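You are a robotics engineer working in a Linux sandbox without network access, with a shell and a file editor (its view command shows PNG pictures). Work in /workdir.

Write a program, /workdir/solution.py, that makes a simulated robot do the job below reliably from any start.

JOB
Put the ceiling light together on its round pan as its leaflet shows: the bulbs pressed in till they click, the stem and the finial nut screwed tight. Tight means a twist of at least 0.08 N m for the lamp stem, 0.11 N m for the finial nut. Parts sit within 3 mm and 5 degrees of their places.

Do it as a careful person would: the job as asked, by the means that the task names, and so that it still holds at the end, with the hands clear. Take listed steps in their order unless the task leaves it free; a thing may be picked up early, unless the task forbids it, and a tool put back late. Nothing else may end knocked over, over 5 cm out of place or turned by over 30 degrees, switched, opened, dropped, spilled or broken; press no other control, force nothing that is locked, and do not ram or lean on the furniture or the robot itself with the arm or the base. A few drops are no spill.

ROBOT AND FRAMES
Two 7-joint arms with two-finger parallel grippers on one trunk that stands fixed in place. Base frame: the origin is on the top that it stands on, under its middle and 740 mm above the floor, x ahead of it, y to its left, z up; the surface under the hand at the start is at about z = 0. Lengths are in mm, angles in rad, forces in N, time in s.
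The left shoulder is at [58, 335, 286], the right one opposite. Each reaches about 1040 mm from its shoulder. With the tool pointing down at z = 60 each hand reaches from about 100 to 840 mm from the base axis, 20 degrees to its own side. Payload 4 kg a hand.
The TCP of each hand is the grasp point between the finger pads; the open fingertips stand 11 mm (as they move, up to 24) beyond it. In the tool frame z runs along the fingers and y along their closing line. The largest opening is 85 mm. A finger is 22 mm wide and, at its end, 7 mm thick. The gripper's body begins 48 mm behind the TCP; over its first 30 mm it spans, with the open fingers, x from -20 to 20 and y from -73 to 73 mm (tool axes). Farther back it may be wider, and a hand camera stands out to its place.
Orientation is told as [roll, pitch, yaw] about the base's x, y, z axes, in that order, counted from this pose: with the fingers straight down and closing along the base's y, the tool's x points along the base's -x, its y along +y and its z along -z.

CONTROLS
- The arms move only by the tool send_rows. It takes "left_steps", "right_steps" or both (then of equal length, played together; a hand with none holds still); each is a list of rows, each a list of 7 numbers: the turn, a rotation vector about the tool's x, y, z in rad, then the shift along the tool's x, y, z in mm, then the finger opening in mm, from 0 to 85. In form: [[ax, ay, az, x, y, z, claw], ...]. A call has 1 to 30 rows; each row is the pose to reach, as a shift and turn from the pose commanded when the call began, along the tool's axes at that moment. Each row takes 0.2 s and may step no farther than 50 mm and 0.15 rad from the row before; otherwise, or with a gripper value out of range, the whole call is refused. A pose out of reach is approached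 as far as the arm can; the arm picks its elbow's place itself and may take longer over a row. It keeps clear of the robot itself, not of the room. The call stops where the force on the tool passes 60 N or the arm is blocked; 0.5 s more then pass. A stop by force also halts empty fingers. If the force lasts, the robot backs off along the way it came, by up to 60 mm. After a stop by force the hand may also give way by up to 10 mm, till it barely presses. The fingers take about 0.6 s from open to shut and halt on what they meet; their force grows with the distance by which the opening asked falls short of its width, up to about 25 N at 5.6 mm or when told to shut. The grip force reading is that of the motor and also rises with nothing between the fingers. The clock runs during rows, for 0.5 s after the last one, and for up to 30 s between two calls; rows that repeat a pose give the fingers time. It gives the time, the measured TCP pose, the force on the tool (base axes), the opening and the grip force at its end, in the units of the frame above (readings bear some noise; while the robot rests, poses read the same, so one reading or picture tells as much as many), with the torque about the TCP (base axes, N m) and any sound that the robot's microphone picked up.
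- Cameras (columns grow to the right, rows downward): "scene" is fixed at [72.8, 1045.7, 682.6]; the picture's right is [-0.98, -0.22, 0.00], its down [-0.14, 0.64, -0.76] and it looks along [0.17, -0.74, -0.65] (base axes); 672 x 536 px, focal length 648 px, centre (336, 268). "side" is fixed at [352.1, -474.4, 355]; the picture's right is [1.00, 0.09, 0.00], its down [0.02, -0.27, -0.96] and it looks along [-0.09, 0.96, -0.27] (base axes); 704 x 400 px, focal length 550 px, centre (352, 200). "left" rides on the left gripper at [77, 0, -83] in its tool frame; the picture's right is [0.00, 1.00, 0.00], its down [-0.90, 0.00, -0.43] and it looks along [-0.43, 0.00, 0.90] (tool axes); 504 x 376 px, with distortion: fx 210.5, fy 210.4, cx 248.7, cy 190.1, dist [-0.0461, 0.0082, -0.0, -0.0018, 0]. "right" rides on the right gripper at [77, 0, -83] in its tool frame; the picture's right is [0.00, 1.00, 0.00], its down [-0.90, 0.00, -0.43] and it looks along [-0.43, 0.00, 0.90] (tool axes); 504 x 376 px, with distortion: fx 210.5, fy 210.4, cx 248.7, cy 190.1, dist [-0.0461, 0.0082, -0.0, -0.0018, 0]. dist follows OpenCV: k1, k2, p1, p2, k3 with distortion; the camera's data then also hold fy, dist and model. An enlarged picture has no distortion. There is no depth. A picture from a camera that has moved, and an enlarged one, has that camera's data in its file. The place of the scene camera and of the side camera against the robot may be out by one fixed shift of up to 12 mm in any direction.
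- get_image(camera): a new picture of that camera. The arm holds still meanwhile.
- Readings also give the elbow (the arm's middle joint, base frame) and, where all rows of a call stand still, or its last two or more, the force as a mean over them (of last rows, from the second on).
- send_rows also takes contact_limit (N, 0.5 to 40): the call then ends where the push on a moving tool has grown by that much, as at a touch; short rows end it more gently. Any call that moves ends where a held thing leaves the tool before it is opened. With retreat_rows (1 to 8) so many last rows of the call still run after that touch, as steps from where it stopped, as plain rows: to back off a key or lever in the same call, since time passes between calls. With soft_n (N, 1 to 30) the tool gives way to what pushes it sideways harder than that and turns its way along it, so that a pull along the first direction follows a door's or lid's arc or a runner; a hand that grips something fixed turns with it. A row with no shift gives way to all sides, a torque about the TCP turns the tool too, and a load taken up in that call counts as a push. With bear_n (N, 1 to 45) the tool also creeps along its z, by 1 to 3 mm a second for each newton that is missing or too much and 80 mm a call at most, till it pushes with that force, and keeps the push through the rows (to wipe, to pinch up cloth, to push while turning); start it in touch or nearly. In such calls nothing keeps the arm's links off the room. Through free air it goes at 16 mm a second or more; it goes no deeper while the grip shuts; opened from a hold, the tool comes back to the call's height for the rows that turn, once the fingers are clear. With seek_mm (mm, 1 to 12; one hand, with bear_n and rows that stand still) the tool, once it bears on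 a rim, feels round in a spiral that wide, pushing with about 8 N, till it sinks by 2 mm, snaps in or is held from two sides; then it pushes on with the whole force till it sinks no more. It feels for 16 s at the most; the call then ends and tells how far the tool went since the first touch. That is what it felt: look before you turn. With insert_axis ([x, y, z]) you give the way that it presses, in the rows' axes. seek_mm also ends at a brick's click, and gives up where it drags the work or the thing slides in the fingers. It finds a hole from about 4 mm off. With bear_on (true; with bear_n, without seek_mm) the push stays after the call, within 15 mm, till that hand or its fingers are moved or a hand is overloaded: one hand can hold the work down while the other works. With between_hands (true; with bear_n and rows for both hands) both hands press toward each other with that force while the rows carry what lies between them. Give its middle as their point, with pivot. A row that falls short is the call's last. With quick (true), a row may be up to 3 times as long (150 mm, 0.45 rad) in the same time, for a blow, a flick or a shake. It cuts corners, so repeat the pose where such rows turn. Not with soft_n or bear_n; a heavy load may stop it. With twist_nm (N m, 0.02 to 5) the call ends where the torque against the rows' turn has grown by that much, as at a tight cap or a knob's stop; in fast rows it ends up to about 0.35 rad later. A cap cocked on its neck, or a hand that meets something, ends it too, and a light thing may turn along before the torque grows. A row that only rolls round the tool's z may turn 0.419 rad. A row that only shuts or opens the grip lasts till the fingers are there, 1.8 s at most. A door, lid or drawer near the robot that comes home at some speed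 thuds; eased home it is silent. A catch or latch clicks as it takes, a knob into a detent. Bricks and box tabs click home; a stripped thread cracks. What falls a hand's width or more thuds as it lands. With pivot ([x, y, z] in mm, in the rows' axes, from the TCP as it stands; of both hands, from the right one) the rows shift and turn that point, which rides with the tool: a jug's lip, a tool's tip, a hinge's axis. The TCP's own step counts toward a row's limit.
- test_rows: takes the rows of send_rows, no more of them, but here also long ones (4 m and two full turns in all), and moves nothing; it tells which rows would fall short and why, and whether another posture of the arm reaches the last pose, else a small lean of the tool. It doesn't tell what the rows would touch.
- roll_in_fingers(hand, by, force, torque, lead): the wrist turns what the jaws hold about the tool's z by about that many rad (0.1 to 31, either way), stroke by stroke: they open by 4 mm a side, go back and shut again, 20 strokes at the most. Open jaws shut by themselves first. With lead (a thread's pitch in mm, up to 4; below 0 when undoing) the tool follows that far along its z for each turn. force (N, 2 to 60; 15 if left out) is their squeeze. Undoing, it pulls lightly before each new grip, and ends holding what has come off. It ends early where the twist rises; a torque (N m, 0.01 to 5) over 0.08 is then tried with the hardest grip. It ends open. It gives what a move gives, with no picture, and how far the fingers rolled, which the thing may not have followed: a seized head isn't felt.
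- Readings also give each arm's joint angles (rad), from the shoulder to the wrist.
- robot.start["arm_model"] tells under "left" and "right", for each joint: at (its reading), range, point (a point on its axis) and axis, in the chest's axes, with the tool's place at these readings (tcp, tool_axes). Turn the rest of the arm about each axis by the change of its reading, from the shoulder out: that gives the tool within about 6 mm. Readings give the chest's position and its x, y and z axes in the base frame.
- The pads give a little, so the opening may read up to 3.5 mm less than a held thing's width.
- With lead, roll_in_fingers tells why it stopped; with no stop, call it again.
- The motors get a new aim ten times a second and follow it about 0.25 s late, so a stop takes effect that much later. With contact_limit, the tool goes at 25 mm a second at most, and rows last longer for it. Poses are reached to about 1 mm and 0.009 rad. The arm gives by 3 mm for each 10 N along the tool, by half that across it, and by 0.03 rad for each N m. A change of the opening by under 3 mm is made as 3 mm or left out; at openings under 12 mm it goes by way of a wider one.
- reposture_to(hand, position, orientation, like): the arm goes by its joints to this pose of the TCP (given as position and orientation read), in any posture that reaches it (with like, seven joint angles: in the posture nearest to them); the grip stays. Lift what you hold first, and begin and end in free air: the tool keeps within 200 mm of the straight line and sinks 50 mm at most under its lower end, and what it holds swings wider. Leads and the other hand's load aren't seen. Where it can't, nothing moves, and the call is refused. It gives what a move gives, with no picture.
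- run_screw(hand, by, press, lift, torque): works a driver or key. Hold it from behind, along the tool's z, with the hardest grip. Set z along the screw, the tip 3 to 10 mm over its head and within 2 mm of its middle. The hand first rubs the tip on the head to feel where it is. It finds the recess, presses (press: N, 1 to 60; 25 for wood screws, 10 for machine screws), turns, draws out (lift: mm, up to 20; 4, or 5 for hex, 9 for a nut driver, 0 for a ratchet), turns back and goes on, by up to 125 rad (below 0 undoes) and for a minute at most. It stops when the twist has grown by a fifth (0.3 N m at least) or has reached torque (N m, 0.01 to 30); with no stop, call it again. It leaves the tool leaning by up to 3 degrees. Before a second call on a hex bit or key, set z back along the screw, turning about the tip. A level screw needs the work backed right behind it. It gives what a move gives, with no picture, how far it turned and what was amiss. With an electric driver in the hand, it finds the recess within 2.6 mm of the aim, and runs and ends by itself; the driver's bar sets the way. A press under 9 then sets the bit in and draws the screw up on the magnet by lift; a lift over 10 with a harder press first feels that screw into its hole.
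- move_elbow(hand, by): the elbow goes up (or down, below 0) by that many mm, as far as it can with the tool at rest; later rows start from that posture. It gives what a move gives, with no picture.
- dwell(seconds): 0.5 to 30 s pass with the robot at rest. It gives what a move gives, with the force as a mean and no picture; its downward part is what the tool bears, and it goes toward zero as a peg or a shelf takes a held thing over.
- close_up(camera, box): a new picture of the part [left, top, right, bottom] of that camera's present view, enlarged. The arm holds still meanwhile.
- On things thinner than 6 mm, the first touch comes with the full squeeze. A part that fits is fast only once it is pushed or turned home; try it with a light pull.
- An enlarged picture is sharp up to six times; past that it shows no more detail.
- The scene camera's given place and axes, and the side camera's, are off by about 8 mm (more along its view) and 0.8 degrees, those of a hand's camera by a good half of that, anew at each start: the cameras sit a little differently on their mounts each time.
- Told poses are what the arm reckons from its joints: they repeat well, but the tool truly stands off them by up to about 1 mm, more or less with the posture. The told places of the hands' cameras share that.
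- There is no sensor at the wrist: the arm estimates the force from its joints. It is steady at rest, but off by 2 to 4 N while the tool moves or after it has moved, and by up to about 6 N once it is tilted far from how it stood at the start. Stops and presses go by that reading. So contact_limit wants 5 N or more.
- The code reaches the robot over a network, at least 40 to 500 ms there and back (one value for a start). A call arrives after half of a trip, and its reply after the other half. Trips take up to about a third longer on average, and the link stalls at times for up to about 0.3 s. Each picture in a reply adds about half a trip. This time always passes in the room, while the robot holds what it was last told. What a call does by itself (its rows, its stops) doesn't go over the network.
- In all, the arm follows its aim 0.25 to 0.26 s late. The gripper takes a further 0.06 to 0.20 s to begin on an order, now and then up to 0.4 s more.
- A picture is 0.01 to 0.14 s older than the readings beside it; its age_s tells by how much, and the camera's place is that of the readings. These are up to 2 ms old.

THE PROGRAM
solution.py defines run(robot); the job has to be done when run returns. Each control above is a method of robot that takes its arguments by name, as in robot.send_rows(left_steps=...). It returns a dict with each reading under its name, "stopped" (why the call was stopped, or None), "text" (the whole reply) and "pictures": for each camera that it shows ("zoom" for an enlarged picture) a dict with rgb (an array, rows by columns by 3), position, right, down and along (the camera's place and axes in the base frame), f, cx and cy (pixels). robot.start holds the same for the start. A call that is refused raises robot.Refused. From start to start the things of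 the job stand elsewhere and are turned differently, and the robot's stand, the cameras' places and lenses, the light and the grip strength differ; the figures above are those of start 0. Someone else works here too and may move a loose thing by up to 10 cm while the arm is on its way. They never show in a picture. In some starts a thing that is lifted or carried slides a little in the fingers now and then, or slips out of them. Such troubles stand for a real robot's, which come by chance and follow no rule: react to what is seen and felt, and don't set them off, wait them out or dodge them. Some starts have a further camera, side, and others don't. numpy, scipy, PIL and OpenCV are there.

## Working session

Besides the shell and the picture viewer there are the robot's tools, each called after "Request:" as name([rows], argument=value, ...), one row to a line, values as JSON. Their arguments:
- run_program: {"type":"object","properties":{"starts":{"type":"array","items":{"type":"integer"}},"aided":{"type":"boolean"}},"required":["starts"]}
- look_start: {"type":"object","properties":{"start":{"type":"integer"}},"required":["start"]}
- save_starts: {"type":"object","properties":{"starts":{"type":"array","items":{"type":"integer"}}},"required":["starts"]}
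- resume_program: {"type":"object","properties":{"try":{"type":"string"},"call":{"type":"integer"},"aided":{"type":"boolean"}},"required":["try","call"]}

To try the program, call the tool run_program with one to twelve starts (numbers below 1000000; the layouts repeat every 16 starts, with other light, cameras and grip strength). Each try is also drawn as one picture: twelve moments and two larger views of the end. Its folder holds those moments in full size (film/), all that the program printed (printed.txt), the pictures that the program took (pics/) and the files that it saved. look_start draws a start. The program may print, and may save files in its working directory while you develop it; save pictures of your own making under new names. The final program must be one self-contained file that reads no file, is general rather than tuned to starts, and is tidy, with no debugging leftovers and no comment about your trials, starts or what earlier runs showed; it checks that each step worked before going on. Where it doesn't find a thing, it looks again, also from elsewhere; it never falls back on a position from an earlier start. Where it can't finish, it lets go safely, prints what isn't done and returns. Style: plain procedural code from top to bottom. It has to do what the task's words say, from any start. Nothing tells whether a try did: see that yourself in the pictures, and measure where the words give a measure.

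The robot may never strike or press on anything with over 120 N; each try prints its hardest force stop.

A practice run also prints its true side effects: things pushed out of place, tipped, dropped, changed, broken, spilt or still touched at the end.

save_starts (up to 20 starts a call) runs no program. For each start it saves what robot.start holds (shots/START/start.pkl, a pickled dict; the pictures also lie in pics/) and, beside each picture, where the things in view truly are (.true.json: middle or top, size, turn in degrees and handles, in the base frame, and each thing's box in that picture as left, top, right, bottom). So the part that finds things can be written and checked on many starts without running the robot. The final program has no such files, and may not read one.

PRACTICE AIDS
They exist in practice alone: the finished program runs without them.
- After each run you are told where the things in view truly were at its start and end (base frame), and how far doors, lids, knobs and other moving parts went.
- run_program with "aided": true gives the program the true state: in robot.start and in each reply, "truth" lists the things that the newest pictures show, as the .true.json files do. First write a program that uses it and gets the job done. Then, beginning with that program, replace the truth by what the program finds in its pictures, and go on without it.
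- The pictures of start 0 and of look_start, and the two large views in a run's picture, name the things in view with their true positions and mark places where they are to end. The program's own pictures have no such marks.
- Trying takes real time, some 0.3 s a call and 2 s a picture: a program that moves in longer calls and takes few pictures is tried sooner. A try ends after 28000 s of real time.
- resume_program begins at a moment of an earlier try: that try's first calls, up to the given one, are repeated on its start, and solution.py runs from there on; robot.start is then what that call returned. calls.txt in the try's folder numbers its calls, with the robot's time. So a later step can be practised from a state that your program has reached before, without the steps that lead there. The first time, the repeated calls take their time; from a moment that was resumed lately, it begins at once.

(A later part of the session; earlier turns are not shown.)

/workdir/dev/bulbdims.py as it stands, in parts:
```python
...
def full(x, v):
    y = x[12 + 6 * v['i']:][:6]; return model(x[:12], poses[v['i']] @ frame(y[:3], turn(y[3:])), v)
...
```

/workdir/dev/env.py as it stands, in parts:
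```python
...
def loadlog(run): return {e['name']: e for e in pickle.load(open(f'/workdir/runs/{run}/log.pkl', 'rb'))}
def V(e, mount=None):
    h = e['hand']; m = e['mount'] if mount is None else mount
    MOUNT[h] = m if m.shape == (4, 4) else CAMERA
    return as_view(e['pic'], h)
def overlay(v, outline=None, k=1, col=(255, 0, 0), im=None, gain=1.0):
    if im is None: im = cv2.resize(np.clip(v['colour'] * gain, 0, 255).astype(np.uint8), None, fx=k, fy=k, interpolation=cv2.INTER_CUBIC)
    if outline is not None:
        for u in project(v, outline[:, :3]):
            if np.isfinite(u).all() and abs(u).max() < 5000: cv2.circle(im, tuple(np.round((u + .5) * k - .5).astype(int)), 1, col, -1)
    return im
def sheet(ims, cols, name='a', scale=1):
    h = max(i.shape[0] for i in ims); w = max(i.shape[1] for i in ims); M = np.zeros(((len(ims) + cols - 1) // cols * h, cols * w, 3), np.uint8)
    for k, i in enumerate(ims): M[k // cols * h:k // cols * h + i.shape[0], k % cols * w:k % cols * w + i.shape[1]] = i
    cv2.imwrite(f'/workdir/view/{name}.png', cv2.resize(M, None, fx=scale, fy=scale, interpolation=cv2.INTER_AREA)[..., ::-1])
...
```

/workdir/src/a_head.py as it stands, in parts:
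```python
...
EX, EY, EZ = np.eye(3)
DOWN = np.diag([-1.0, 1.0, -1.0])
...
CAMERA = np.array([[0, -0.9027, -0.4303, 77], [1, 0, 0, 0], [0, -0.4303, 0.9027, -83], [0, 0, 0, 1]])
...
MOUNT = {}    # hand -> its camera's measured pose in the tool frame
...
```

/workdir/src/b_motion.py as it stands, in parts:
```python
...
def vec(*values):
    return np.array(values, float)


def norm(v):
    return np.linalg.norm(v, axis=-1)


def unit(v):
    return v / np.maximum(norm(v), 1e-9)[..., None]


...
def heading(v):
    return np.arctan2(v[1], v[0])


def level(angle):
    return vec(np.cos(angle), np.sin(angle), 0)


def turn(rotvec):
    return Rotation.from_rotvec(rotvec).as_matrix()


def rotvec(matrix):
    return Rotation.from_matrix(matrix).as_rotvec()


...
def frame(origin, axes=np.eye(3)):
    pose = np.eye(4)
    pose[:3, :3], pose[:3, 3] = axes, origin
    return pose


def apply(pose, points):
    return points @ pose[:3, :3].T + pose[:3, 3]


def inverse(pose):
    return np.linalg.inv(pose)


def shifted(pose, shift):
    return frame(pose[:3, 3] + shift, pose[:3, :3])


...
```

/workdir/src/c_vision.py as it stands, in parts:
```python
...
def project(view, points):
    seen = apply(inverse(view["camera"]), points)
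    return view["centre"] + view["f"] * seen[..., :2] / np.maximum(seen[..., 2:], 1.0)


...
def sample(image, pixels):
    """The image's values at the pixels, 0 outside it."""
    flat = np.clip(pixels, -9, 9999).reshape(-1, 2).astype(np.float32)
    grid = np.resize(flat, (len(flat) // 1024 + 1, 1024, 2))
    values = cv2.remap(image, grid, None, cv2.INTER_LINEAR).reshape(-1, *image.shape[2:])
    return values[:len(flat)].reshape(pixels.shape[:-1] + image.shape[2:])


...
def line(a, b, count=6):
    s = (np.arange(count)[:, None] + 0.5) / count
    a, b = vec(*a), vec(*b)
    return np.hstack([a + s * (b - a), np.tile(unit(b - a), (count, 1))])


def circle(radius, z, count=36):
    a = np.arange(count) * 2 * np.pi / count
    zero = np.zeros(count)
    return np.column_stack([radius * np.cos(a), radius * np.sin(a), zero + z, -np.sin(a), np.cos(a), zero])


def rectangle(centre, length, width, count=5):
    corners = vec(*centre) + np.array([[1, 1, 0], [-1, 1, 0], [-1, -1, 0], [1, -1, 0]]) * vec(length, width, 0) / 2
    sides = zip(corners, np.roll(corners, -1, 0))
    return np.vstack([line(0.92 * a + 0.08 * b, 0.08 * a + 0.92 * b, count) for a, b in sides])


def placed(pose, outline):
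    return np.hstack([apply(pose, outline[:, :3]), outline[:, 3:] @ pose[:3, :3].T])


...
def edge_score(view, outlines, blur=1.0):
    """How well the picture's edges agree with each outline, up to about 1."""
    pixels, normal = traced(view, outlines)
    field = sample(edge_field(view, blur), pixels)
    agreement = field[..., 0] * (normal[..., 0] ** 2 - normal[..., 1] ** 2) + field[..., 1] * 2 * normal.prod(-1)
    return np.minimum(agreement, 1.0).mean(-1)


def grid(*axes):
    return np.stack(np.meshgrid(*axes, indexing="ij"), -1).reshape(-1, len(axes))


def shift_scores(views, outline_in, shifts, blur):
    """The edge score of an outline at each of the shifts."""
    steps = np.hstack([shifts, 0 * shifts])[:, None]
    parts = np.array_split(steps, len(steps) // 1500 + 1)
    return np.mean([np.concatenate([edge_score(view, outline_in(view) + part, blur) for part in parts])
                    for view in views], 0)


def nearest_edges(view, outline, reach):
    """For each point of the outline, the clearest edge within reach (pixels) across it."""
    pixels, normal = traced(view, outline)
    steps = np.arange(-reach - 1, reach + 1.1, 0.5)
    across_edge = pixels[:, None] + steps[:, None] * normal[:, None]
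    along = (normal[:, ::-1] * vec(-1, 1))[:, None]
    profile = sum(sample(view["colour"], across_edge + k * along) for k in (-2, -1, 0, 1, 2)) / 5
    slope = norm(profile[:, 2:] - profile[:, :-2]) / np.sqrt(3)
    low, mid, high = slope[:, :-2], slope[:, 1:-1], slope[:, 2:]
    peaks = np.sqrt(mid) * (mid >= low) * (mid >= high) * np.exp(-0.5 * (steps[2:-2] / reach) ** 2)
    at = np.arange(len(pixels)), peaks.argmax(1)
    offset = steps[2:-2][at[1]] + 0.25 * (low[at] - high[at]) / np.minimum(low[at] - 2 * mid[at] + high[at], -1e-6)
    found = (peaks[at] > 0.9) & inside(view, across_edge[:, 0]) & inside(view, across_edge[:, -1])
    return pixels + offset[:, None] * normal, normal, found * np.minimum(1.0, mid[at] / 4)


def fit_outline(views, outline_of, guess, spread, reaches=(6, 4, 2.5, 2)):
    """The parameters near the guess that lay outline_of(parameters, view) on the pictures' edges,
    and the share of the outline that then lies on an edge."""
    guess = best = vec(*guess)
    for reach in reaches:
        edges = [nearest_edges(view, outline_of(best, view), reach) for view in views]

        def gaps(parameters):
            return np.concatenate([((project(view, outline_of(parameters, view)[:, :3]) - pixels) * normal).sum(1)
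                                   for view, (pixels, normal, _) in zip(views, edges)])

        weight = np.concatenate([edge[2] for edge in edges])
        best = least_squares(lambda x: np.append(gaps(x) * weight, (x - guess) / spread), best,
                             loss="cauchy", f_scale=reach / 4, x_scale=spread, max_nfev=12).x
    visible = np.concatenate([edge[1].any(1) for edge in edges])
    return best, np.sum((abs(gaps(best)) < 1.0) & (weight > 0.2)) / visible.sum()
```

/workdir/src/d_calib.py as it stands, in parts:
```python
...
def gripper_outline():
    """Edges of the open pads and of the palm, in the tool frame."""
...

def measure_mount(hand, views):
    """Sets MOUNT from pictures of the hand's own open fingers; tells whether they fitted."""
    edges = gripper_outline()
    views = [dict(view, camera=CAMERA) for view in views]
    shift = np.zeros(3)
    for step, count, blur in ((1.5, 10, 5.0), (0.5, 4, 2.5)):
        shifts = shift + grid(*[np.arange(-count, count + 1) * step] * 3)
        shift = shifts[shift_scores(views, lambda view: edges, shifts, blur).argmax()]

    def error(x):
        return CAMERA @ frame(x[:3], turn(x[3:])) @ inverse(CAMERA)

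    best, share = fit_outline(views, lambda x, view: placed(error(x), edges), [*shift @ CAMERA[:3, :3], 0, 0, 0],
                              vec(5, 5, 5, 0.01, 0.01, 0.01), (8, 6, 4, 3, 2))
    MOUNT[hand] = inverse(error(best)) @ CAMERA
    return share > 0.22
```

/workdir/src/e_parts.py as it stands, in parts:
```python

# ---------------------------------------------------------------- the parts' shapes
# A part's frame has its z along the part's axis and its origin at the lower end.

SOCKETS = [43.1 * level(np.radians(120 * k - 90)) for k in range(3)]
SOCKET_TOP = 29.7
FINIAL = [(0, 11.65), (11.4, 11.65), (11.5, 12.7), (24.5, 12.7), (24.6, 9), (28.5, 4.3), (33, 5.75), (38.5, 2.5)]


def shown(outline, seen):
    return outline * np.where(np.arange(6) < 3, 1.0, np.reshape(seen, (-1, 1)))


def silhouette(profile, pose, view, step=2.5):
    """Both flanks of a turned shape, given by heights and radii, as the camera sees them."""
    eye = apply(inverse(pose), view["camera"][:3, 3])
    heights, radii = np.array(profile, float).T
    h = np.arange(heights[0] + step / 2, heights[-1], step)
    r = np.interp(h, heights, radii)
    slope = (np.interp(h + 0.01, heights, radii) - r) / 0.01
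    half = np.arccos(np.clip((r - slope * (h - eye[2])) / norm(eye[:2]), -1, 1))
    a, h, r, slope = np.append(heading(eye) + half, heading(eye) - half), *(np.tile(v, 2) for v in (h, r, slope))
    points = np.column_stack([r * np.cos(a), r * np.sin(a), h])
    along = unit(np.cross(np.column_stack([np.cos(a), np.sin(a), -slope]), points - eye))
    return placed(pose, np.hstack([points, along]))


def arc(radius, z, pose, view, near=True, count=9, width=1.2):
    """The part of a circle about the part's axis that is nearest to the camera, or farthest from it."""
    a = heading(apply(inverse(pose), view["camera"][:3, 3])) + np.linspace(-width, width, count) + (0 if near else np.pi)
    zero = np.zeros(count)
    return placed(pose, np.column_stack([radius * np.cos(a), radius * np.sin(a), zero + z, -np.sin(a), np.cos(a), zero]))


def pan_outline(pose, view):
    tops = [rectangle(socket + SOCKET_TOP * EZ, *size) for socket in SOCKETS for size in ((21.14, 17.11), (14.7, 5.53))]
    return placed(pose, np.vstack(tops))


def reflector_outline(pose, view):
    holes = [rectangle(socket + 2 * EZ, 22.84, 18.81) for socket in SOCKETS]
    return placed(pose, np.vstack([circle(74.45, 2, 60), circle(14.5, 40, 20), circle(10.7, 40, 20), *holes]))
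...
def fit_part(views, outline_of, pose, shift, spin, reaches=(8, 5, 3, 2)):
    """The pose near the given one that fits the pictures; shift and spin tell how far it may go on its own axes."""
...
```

View /workdir/view/a.png

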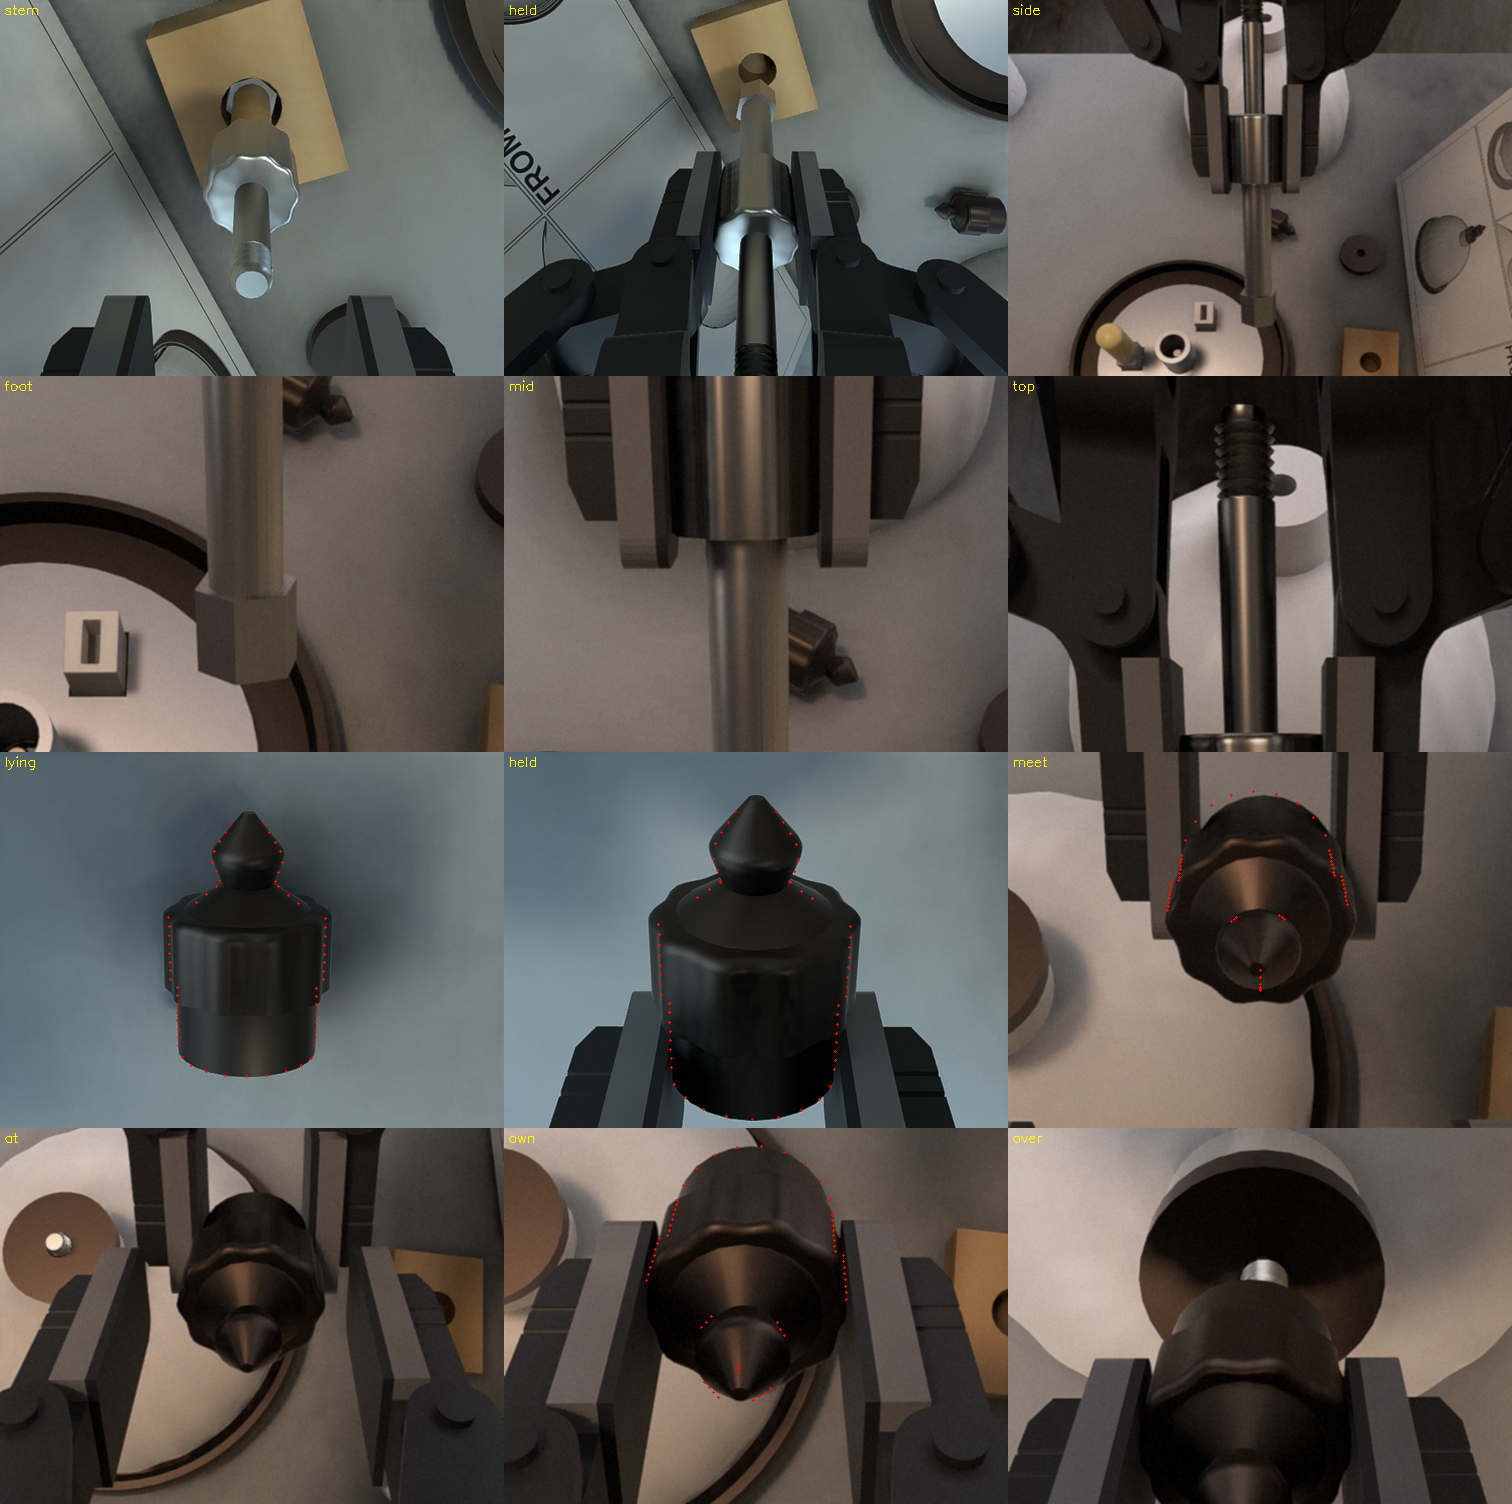

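```bash
cd /workdir && mkdir -p old && cp -r src old/src1 && python3 - <<'E'
s=open('src/c_vision.py').read()
i=s.index('def shift_scores')
j=s.index('def nearest_edges')
k=s.index('def fit_outline')
near=s[j:k]
s=s[:i]+'''def seen_outline(outline_of, pose, view):
    return placed(pose, outline_of(apply(inverse(pose), view["camera"][:3, 3])))


def search_part(views, outline_of, poses, shifts, blur=2.0):
    """The best of the poses at the best of the shifts (on the base's axes), and its score."""
    parts = np.array_split(np.hstack([shifts, 0 * shifts])[:, None], len(shifts) // 1500 + 1)
    scores = np.zeros((len(poses), len(shifts)))
    for row, pose in zip(scores, poses):
        for view in views:
            outline = seen_outline(outline_of, pose, view)
            row += np.concatenate([edge_score(view, outline + part, blur) for part in parts]) / len(views)
    which, where = np.unravel_index(scores.argmax(), scores.shape)
    return shifted(poses[which], shifts[where]), scores.max()


'''+near+'''def fit_part(views, outline_of, pose, about, shift, spin, reaches=(8, 5, 3, 2)):
    """The pose near the given one that lays the outline on the pictures' edges, and the share that then lies on one.
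    Shift and spin tell how far it is likely to be off, on the axes of the frame `about`."""
    spread, best = np.maximum(vec(*shift, *spin), 1e-4), np.zeros(6)

    def motion(x):
        return about @ frame(x[:3], turn(x[3:])) @ inverse(about)

    for reach in reaches:
        outlines = [seen_outline(outline_of, motion(best) @ pose, view) for view in views]
        edges = [nearest_edges(view, outline, reach) for view, outline in zip(views, outlines)]
        weight, undo = np.concatenate([edge[2] for edge in edges]), inverse(motion(best))

        def gaps(x):
            step = motion(x) @ undo
            return np.concatenate([((project(view, apply(step, outline[:, :3])) - pixels) * normal).sum(1)
                                   for view, outline, (pixels, normal, _) in zip(views, outlines, edges)])

        best = least_squares(lambda x: np.append(gaps(x) * weight, x / spread), best,
                             loss="cauchy", f_scale=reach / 4, x_scale=spread, max_nfev=12).x
    return motion(best) @ pose, np.mean((abs(gaps(best)) < 1.0) & (weight > 0.2))


'''
open('src/c_vision.py','w').write(s)
s=open('src/d_calib.py').read()
i=s.index('def measure_mount')
s=s[:i]+'''def measure_mount(hand, views):
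    """Sets MOUNT from pictures of the hand's own open fingers; tells whether they fitted."""
    edges, views, pose = gripper_outline(), [dict(view, camera=CAMERA) for view in views], np.eye(4)
    for step, count, blur in ((1.5, 10, 5.0), (0.5, 4, 2.5)):
        pose = search_part(views, lambda eye: edges, [pose], grid(*[steps(count * step, step)] * 3), blur)[0]
    pose, share = fit_part(views, lambda eye: edges, pose, CAMERA, (5, 5, 5), (0.01, 0.01, 0.01), (8, 6, 4, 3, 2))
    MOUNT[hand] = inverse(pose) @ CAMERA
    return share > 0.22


'''
open('src/d_calib.py','w').write(s)
s=open('src/c_vision.py').read()
s=s.replace('''def grid(*axes):''','''def steps(limit, step):
    return np.arange(-limit, limit + step / 2, step)


def grid(*axes):''').replace("    steps = np.arange(-reach - 1, reach + 1.1, 0.5)\n","    offsets = steps(reach + 1, 0.5)\n").replace("steps[:, None] * normal","offsets[:, None] * normal").replace("steps[2:-2]","offsets[2:-2]")
open('src/c_vision.py','w').write(s)
open('src/e_parts.py','w').write('''# ---------------------------------------------------------------- the parts' shapes
# A part's frame has its z along the part's axis and its origin at the lower end. A profile lists heights and radii.

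SOCKETS = [43.1 * level(np.radians(120 * k - 90)) for k in range(3)]
SOCKET_TOP = 29.7
BULB = [(10.8, 10.5), *((53.5 + 7.3 * np.sin(a), 10.5 * np.cos(a)) for a in np.linspace(0, np.pi / 2, 9))]
STEM = [(0, 8), (11, 8), (11, 6), (59, 6), (59, 11), (84, 11), (84, 4), (122, 4), (122, 3), (124.3, 3)]
FINIAL = [(0, 11.65), (11.4, 11.65), (11.4, 12.7), (24.5, 12.7), (24.5, 9), (28.5, 4.3), (33, 5.75), (39.5, 1.2)]
RING = [(0, 21.1), (7, 21.1)]


def turned(profile, rims, eye, step):
    """The edges that the eye sees of a turned shape: its flanks, and the circles of the rims."""
    profile = np.array(profile, float)
    edges = [circle(radius, height, int(np.clip(4 * radius / step, 12, 60))) for height, radius in rims]
    for low, high in zip(profile, profile[1:]):
        if high[0] > low[0]:
            count = int(np.ceil(norm(high - low) / step))
            h, r = (low + (np.arange(count)[:, None] + 0.5) / count * (high - low)).T
            slope = (high[1] - low[1]) / (high[0] - low[0])
            cosine = (r - slope * (h - eye[2])) / max(norm(eye[:2]), 1e-6)
            h, r, half = h[abs(cosine) < 1], r[abs(cosine) < 1], np.arccos(cosine[abs(cosine) < 1])
            for a in (heading(eye) + half, heading(eye) - half):
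                points = np.column_stack([r * np.cos(a), r * np.sin(a), h])
                outward = np.column_stack([np.cos(a), np.sin(a), 0 * a - slope])
                edges.append(np.hstack([points, unit(np.cross(outward, points - eye))]))
    return unhidden(np.vstack(edges), profile, eye)


def unhidden(outline, profile, eye):
    """The points of the outline that the turned shape doesn't hide from the eye."""
    rays = outline[:, None, :3] + unit(eye - outline[:, :3])[:, None] * np.geomspace(0.6, 150, 32)[:, None]
    radii = np.interp(rays[..., 2], *np.transpose(profile), left=0, right=0)
    return outline[(norm(rays[..., :2]) > radii - 0.2).all(1)]


def pan_outline(eye):
    return np.vstack([rectangle(socket + SOCKET_TOP * EZ, *size)
                      for socket in SOCKETS for size in ((21.14, 17.11), (14.7, 5.53))])


def reflector_outline(eye):
    holes = [rectangle(socket + 2 * EZ, 22.84, 18.81) for socket in SOCKETS]
    return np.vstack([circle(74.45, 2, 60), circle(14.5, 40, 20), circle(10.7, 40, 20), *holes])


def blade_outline(eye):
    """The edges of a bulb's chamfered blade on those of its faces that are turned to the eye."""
    corners = np.array([[1, 1], [-1, 1], [-1, -1], [1, -1]]) / 2
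    tiers = np.array([np.column_stack([corners * size, np.full(4, z)])
                      for size, z in (((11.8, 2.35), 0), ((13.9, 4.75), 2.9), ((13.9, 4.75), 10.8))])
    after = np.roll(tiers, -1, 1)
    front = (np.cross(after - tiers, np.roll(tiers, -1, 0) - tiers) * (eye - tiers)).sum(-1) > 0
    edges = []
    for k in range(4):
        edges += [(tiers[0, k], after[0, k], 7 - 5 * (k % 2), front[0, k] or eye[2] < 0),
                  (tiers[2, k], after[2, k], 5 - 3 * (k % 2), front[1, k]),
                  *((tiers[j, k], tiers[j + 1, k], 3 + 2 * j, front[j, k] or front[j, k - 1]) for j in (0, 1))]
    return np.vstack([line(a, b, count) for a, b, count, seen in edges if seen])


def bulb_outline(eye):
    return np.vstack([turned(BULB, [(10.8, 10.5), (26.3, 10.5)], eye, 2.0), unhidden(blade_outline(eye), BULB, eye)])


def stem_outline(eye):
    return turned(STEM, [STEM[0], STEM[4], STEM[5], STEM[-1]], eye, 2.5)


def finial_outline(eye):
    return turned(FINIAL, [FINIAL[0], FINIAL[3], FINIAL[6]], eye, 1.2)


def ring_outline(eye):
    return turned(RING, [*RING, (7, 4.77)], eye, 2.0)


def dome_outline(eye):
    return np.vstack([circle(19.6, 117.8, 36), circle(5.54, 117.8, 20)])


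def lying(position, toward):
    """The pose of a part that lies with its axis along the heading."""
    return frame(position, np.array([np.cross(EZ, level(toward)), EZ, level(toward)]).T)


def rolled(pose, angle):
    return pose @ frame(np.zeros(3), turn(EZ * angle))


def tip_of(width):
    """How far the fingertips stand beyond the TCP."""
    return 24.2 - 13 * ((width / 2 - 5) / 37.5) ** 2
''')
E
cat >> dev/env.py <<'E'
def P(pose): return np.round(pose[:3, 3], 2).tolist(), np.round(np.degrees(rotvec(pose[:3, :3])), 2).tolist()
def PO(p, r): return frame(vec(*p), turn(np.radians(r)))
def unroll(v, pose, h0, h1, R, k=10, gain=1.0, gamma=1.0):
    """picture in (h, signed silhouette radius) coordinates"""
    eye = apply(inverse(pose), v['camera'][:3, 3]); a = heading(eye)
    hh, rr = np.meshgrid(np.arange(h0, h1, 1 / k), np.arange(-R, R, 1 / k))
    ang = a + np.sign(rr) * np.arccos(np.clip(abs(rr) / norm(eye[:2]), 0, 1))
    pts = np.stack([abs(rr) * np.cos(ang), abs(rr) * np.sin(ang), hh], -1)
    im = np.ascontiguousarray((255 * np.clip(sample(v['colour'], project(v, apply(pose, pts))) * gain / 255, 0, 1) ** gamma).astype(np.uint8))
    for h in range(int(np.ceil(h0 / 5) * 5), int(h1), 5):
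        cv2.putText(im, str(h), (int((h - h0) * k) - 6, 12), 0, .35, (255, 255, 0), 1)
        for r in range(-int(R // 5 * 5), int(R), 5): cv2.circle(im, (int((h - h0) * k), int((r + R) * k)), 1, (255, 0, 0), -1)
    return im
E
grep -v play runs/018_start3/log.txt | cut -c1-160 | head -20; python3 - <<'E'
exec(open('/workdir/dev/env.py').read())
L=loadlog('018_start3'); print(list(L)); L=loadlog('015_start3'); print(list(L)); print([ (k,P(L[k]['tools']['left'])) for k in ('held','side')])
E
```

```text
{'name': 'finial nut', 'centre': [395.0, 148.0, 13.0], 'size': [27.0, 25.0, 39.0], 'yaw': 59.0, 'tilt': 90, 'foot_top_z': [0.0, 25.0]}
0.7428456753126303 -0.32599240639053695
lying ([377.65, 159.03, 9.3], [81.58, 45.96, 45.7]) 0.69
22.8
held ([377.48, 159.92, 79.67], [84.17, 46.49, 44.14]) 0.62
rel ([2.0, 0.0, 17.01], [-69.05, 69.05, -69.43])
rel ([1.77, -0.1, 15.75], [-67.63, 66.88, -69.84])
ease 1.0 1.0
meet ([378.44, -12.0, 234.83], [45.37, 1.85, 0.77]) 0.48
cross ([-1.56, 4.89, 2.8], [0.06, 1.95, -0.0])
26.4 [-1.3 -1.  -1.5] [ 0.3 -2.3  0. ]
own ([378.83, -12.83, 235.17], [41.83, -1.1, -0.46]) 0.56
trel ([-0.0, 0.0, 35.18], [127.28, 127.28, -0.0])
trel ([4.82, 0.46, 31.78], [124.71, 124.88, 2.2])
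oth ([379.65, -12.84, 231.63], [41.83, -1.13, -0.47]) 0.08
cross ([0.76, -2.36, -2.65], [-0.0, -0.03, -0.0])
   394.8 roll r [304.1, 9.0, 171.6] [-0.003, -0.005, 1.269] w 39.2 g 0.0 F [-0.3, -3.3, -0.4] Tz 0.01 q [0.7, 1.8, -0.3, 1.0, -2.5] el 661  {'fingers rolled': 1
[{'name': 'finial nut', 'centre': [304.0, 9.0, 157.0], 'size': [27.0, 25.0, 39.0], 'yaw': -17.0, 'tilt': 0, 'foot_top_z': [138.0, 177.0]}] [{'name': 'lamp pan',
   455.4 roll r [304.0, 8.7, 170.7] [-0.017, 0.006, 1.834] w 39.2 g 0.1 F [0.2, -2.3, 1.5] Tz 0.06 q [0.7, 1.8, -0.4, 1.0, -1.9] el 659  {'fingers rolled': 12.0
[{'name': 'finial nut', 'centre': [304.0, 9.0, 155.0], 'size': [27.0, 25.0, 39.0], 'yaw': 15.0, 'tilt': 0, 'foot_top_z': [135.0, 174.0]}] [{'name': 'lamp pan', 
['lying', 'held', 'meet', 'near', 'at', 'atg', 'own', 'oth', 'over', 'down', 'r0', 'r1', 'r2']
['stem', 'held', 'side', 'foot', 'mid', 'top', 'over', 'down', 'pan0', 'pan1', 'pan2']
[('held', ([472.5, 0.9, 138.5], [-97.18, 151.28, 0.19])), ('side', ([379.1, 29.2, 260.6], [101.09, -101.11, 41.72]))]
```

```bash
cd /workdir && cat > dev/t.py <<'E'
exec(open('/workdir/dev/env.py').read())
L = loadlog('018_start3'); v = V(L['lying']); v2 = V(L['held'])
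p = lying(vec(395, 148, 12.5), np.radians(59 - 90)) @ frame(-19.7 * EZ)
p, s = search_part([v], finial_outline, [p], grid(steps(4, .3), steps(4, .3), [0]))
p, s = fit_part([v], finial_outline, p, p, (2, 0, 2), (0, .05, 0)); print(P(p), s)
rel = frame(vec(2, 0, 17.01), turn(np.radians([-69.05, 69.05, -69.43])))
q = v2['tool'] @ rel
q, s = search_part([v2], finial_outline, [q], grid(steps(2, .3), steps(2, .3), [0]))
q, s = fit_part([v2], finial_outline, q, q, (2, 0, 2), (0, .05, 0)); print(P(q), s)
ims = [unroll(v, p, -6, 44, 16, 14, 1.5, .7), unroll(v2, q, -6, 44, 16, 14, 1.5, .7)]
L = loadlog('015_start3'); H = L['side']['tools']['left'] @ frame(vec(0, 0, 82), DOWN)
for n, (a, b) in dict(foot=(-6, 44), mid=(40, 90), top=(82, 132)).items():
    v = V(L[n]); ims.append(unroll(v, H, a, b, 16, 14, 1.5, .7))
v = V(L['side']); ims.append(unroll(v, H, -6, 134, 16, 5, 1.5, .7))
sheet(ims, 2)
E
python3 dev/t.py
```

```text
([378.94, 158.5, 12.5], [81.4, 45.53, 45.53]) 0.30985915492957744
([377.5, 159.87, 78.41], [82.06, 45.5, 44.8]) 0.4244604316546763
```

View /workdir/view/a.png

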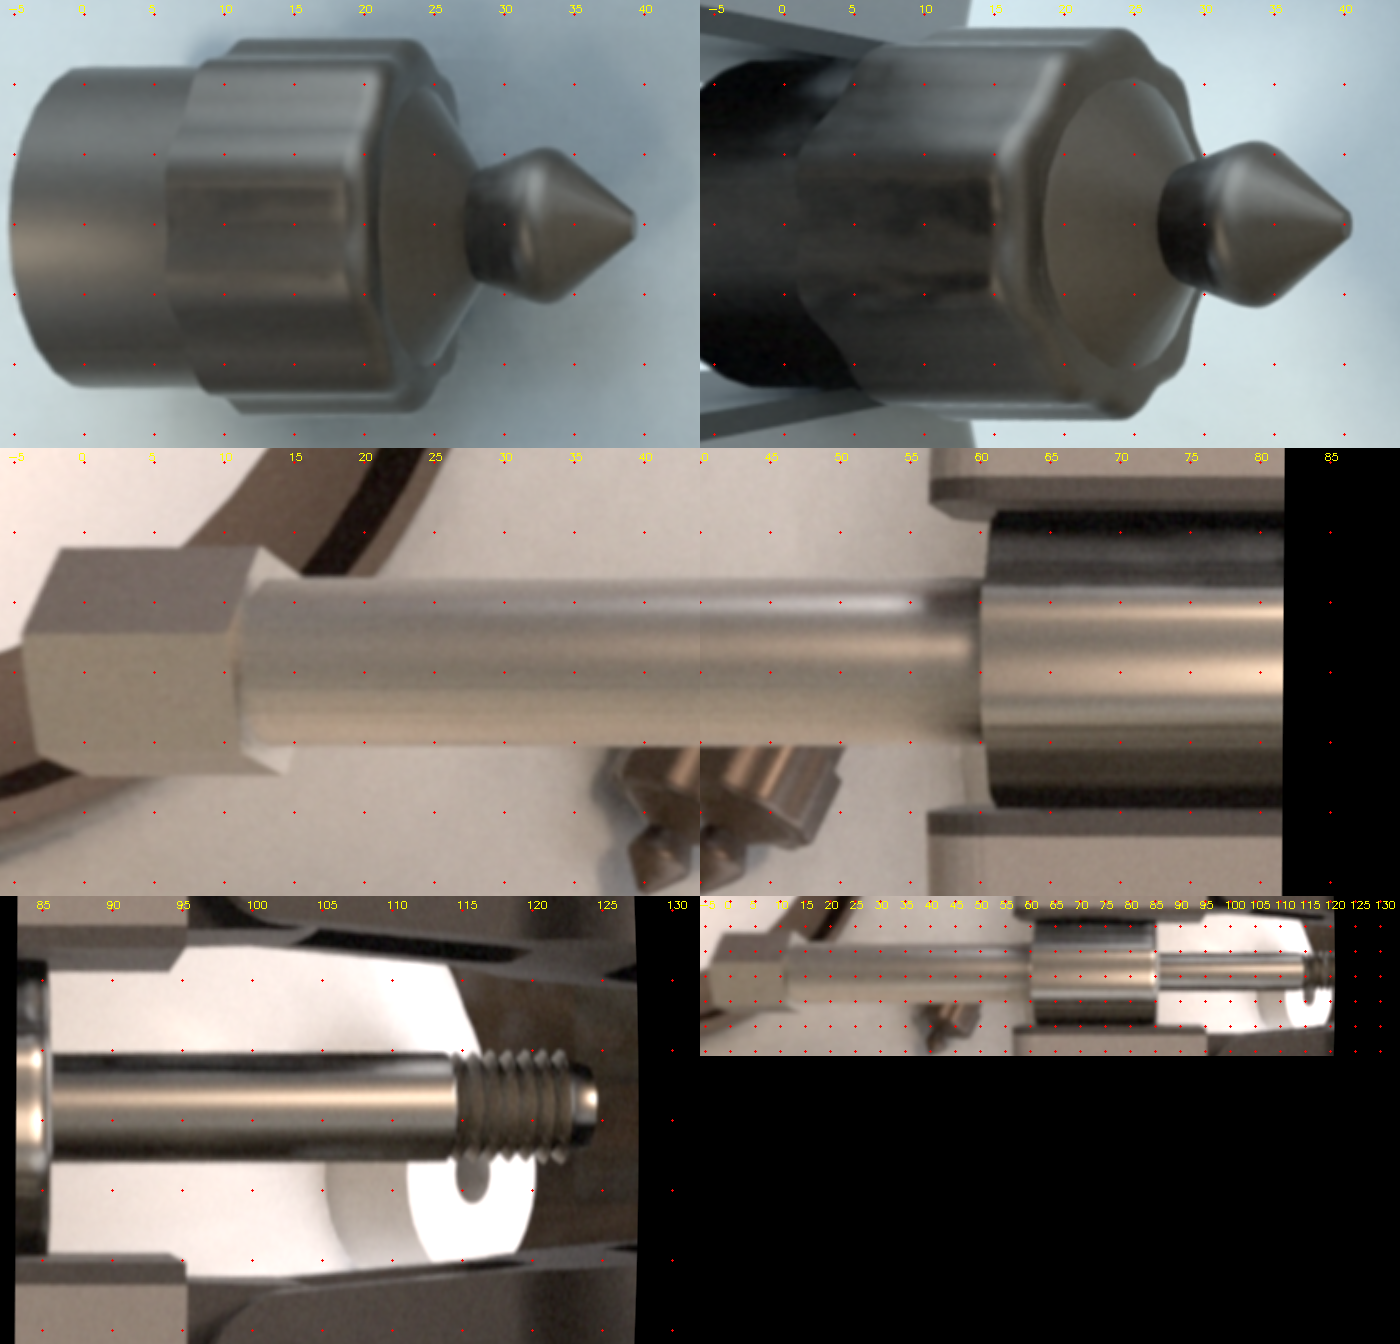

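```bash
cd /workdir && python3 - <<'E'
s=open('src/e_parts.py').read()
i=s.index('STEM = '); j=s.index('def unhidden')
s=s[:i]+'''STEM = [(0, 7.8), (14, 7.8), (14, 5.95), (61, 5.95), (61, 10.9), (85, 10.9), (85, 3.87), (122.5, 3.87), (122.5, 3), (124.4, 3)]
FINIAL = [(0, 11.4), (11, 11.4), (11, 12.9), (24, 12.9), (24.8, 10), (29.2, 4), (33, 5.55), (39.2, 1)]
RING = [(0, 21.1), (7, 21.1)]


def flanks(profile, eye, step):
    """Both sides of a turned shape as the eye sees them."""
    edges = [np.zeros((0, 6))]
    for low, high in zip(np.array(profile), np.array(profile[1:])):
        if high[0] > low[0]:
            count = int(np.ceil(norm(high - low) / step))
            h, r = (low + (np.arange(count)[:, None] + 0.5) / count * (high - low)).T
            slope = (high[1] - low[1]) / (high[0] - low[0])
            cosine = (r - slope * (h - eye[2])) / max(norm(eye[:2]), 1e-6)
            h, r, half = h[abs(cosine) < 1], r[abs(cosine) < 1], np.arccos(cosine[abs(cosine) < 1])
            for a in (heading(eye) + half, heading(eye) - half):
                points = np.column_stack([r * np.cos(a), r * np.sin(a), h])
                outward = np.column_stack([np.cos(a), np.sin(a), 0 * a - slope])
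                edges.append(np.hstack([points, unit(np.cross(outward, points - eye))]))
    return np.vstack(edges)


'''+s[j:]
s=s.replace('''def unhidden(outline, profile, eye):
    """The points of the outline that the turned shape doesn't hide from the eye."""
''','''def unhidden(edges, profile, eye):
    """The points of the edges that the turned shape doesn't hide from the eye."""
    outline = np.vstack(edges)
''')
i=s.index('def bulb_outline'); j=s.index('def dome_outline')
s=s[:i]+'''def bulb_outline(eye):
    return unhidden([flanks(BULB, eye, 2), circle(10.5, 10.8, 24), circle(10.5, 26.3, 24), blade_outline(eye)], BULB, eye)


def stem_outline(eye):
    """From near by, the sides of the hexagon and of the knurl are left out: they change as the stem turns."""
    sides = [STEM] if norm(eye) > 300 else [STEM[2:4], STEM[6:8]]
    rims = [circle(STEM[k][1], STEM[k][0], count) for k, count in ((0, 16), (2, 16), (5, 30), (6, 12), (9, 16))]
    return unhidden([flanks(side, eye, 3) for side in sides] + rims, STEM, eye)


def finial_outline(eye):
    sides = [FINIAL] if norm(eye) > 250 else [FINIAL[:2], FINIAL[5:]]
    rims = [circle(FINIAL[k][1], FINIAL[k][0], count) for k, count in ((0, 40), (3, 24), (4, 16), (6, 20))]
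    return unhidden([flanks(side, eye, 1.2) for side in sides] + rims, FINIAL, eye)


def ring_outline(eye):
    return unhidden([circle(21.1, 0), circle(21.1, 7), circle(4.77, 7, 16)], RING, eye)


'''+s[j:]
open('src/e_parts.py','w').write(s)
E
cat > dev/dims2.py <<'E'
exec(open('/workdir/dev/env.py').read())
def refine(prof, fn, cases, free, rounds=4):
    """cases: [views, pose, about, shift, spin]; free: list of lists of (row, col) tied together"""
    def put(d):
        for g, x in zip(free, d):
            for r, c in g: t = list(prof[r]); t[c] = x; prof[r] = tuple(t)
    d = np.array([prof[g[0][0]][g[0][1]] for g in free], float)
    for it in range(rounds):
        for c in cases: c[5], sh = fit_part(c[0], fn, c[1], c[2], c[3], c[4]); c[6] = sh
        def score(d):
            put(d); return np.mean([edge_score(dict(v), seen_outline(fn, c[5], v), 1.0) if 0 else sc(v, seen_outline(fn, c[5], v)) for c in cases for v in c[0]])
        for k in range(len(d)):
            tr = [d + np.eye(len(d))[k] * e for e in steps(0.5 / (1 + it), 0.1 / (1 + it))]; d = max(tr, key=score)
        put(d); print(np.round(d, 2), [round(c[6], 2) for c in cases])
def sc(v, o):
    px, n, w = nearest_edges(v, o, 3); g = ((project(v, o[:, :3]) - px) * n).sum(1); return np.mean(w * np.exp(-g ** 2 / 1.5))
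L = loadlog('018_start3'); W = {k: V(L[k]) for k in ('lying', 'held', 'meet', 'own', 'atg', 'at')}
p = PO([378.94, 158.5, 12.3], [81.4, 45.53, 45.53]); q = PO([377.5, 159.87, 81], [82.06, 45.5, 44.8])
cases = [[[W['lying']], p, p, (2, 0, 2), (0, .05, 0), 0, 0]]
rel = PO([2, 0, 17], [-69.05, 69.05, -69.43])
for n, e in (('held', 'held'), ('meet', 'meet'), ('own', 'at'), ('at', 'at'), ('atg', 'at')):
    q = L[e]['tools']['left'] @ rel; v = W[n]
    q, s = search_part([v], finial_outline, [q], grid(*[steps(5, .4)] * 3)); cases.append([[v], q, q, (2, 2, 2), (.02, .02, 0), 0, 0])
refine(FINIAL, finial_outline, cases, [[(0, 1), (1, 1)], [(2, 1), (3, 1)], [(3, 0)], [(4, 0)], [(4, 1)], [(5, 0)], [(5, 1)], [(6, 0)], [(6, 1)], [(7, 0)], [(7, 1)]])
ims = [overlay(c[0][0], seen_outline(finial_outline, c[5], c[0][0]), gain=1.5) for c in cases]
for c, n in zip(cases, ('lying', 'held', 'meet', 'own', 'at', 'atg')): print(n, P(c[5]), P(inverse(c[0][0]['tool']) @ c[5]))
L = loadlog('015_start3'); W = {k: V(L[k]) for k in ('stem', 'held', 'foot', 'mid', 'top', 'over')}
H = L['side']['tools']['left'] @ frame(vec(0, 0, 82), DOWN); cases = []
for ns, q in ((['stem'], frame(vec(473, 1, 6))), (['held'], W['held']['tool'] @ frame(vec(0, 0, 82), DOWN)), (['foot', 'mid', 'top'], H), (['over'], W['over']['tool'] @ frame(vec(0, 0, 82), DOWN))):
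    vs = [W[n] for n in ns]; q, s = search_part(vs, stem_outline, [q], grid(*[steps(2, .3)] * 3)); cases.append([vs, q, q @ frame(70 * EZ), (2, 2, 2), (.02, .02, 0), 0, 0])
refine(STEM, stem_outline, cases, [[(0, 1), (1, 1)], [(1, 0), (2, 0)], [(2, 1), (3, 1)], [(4, 1), (5, 1)], [(5, 0), (6, 0)], [(6, 1), (7, 1)], [(8, 1), (9, 1)], [(9, 0)]])
for c in cases:
    print(P(c[5]), P(inverse(c[0][0]['tool']) @ c[5]))
    ims += [overlay(v, seen_outline(stem_outline, c[5], v)) for v in c[0]]
sheet(ims, 3)
E
time python3 dev/dims2.py
```

```text
[11.4  12.9  23.6  24.8  10.   28.7   4.3  33.1   5.65 39.1   1.  ] [np.float64(0.51), np.float64(0.47), np.float64(0.61), np.float64(0.54), np.float64(0.64), np.float64(0.59)]
[11.4  12.9  23.65 24.65  9.95 28.7   4.3  33.2   5.65 39.1   1.  ] [np.float64(0.67), np.float64(0.58), np.float64(0.58), np.float64(0.51), np.float64(0.7), np.float64(0.66)]
[11.4  12.87 23.65 24.58  9.88 28.57  4.27 33.27  5.68 39.07  1.  ] [np.float64(0.69), np.float64(0.62), np.float64(0.63), np.float64(0.57), np.float64(0.73), np.float64(0.69)]
[11.4  12.99 23.63 24.53  9.88 28.62  4.27 33.27  5.71 39.09  1.  ] [np.float64(0.71), np.float64(0.6), np.float64(0.69), np.float64(0.61), np.float64(0.73), np.float64(0.72)]
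lying ([378.83, 158.31, 12.3], [81.33, 45.7, 45.7]) ([3.77, -0.08, 83.34], [-69.67, 69.36, -68.65])
held ([380.6, 158.04, 83.01], [78.93, 43.49, 45.86]) ([5.4, -0.11, 12.4], [-72.02, 71.18, -66.96])
meet ([379.75, -12.7, 235.12], [43.64, -0.45, -0.36]) ([5.3, 1.42, 102.04], [125.73, 126.29, 0.93])
own ([378.59, -12.23, 234.38], [43.49, -0.31, -0.39]) ([4.68, 0.22, 32.76], [125.65, 126.33, 1.21])
at ([379.46, -12.43, 234.56], [43.12, -0.44, -0.45]) ([4.55, 1.24, 32.39], [125.38, 126.05, 1.46])
atg ([380.19, -11.5, 234.08], [42.02, -0.36, -0.41]) ([5.14, -0.05, 12.64], [-71.78, 70.91, -67.36])
[  7.5   13.9    5.95  10.7   85.     3.97   3.   124.4 ] [np.float64(0.83), np.float64(0.58), np.float64(0.29), np.float64(0.26)]
[  7.5   13.85   5.95  10.65  85.     3.97   3.   124.15] [np.float64(0.82), np.float64(0.67), np.float64(0.31), np.float64(0.28)]
[  7.53  13.78   5.95  10.65  85.     3.97   3.   124.15] [np.float64(0.86), np.float64(0.67), np.float64(0.33), np.float64(0.28)]
[  7.53  13.78   5.95  10.65  85.     3.97   3.   124.15] [np.float64(0.84), np.float64(0.66), np.float64(0.33), np.float64(0.28)]
([472.31, 0.87, 5.42], [-0.33, 0.17, 0.0]) ([1.34, -0.16, 164.65], [97.62, -151.13, -0.56])
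([472.69, 0.77, 55.7], [-1.09, 0.87, 65.43]) ([0.42, -0.54, 82.61], [-0.0, -178.66, -0.69])
([378.78, -30.24, 204.4], [-37.02, 36.39, 84.54]) ([-5.72, -0.05, 106.41], [125.1, -0.58, 128.81])
([304.72, 9.44, 57.05], [-0.35, -0.04, 128.43]) ([1.06, -0.19, 80.58], [-0.0, -179.74, -0.17])
real	0m11.016s
user	0m10.711s
sys	0m0.237s
```

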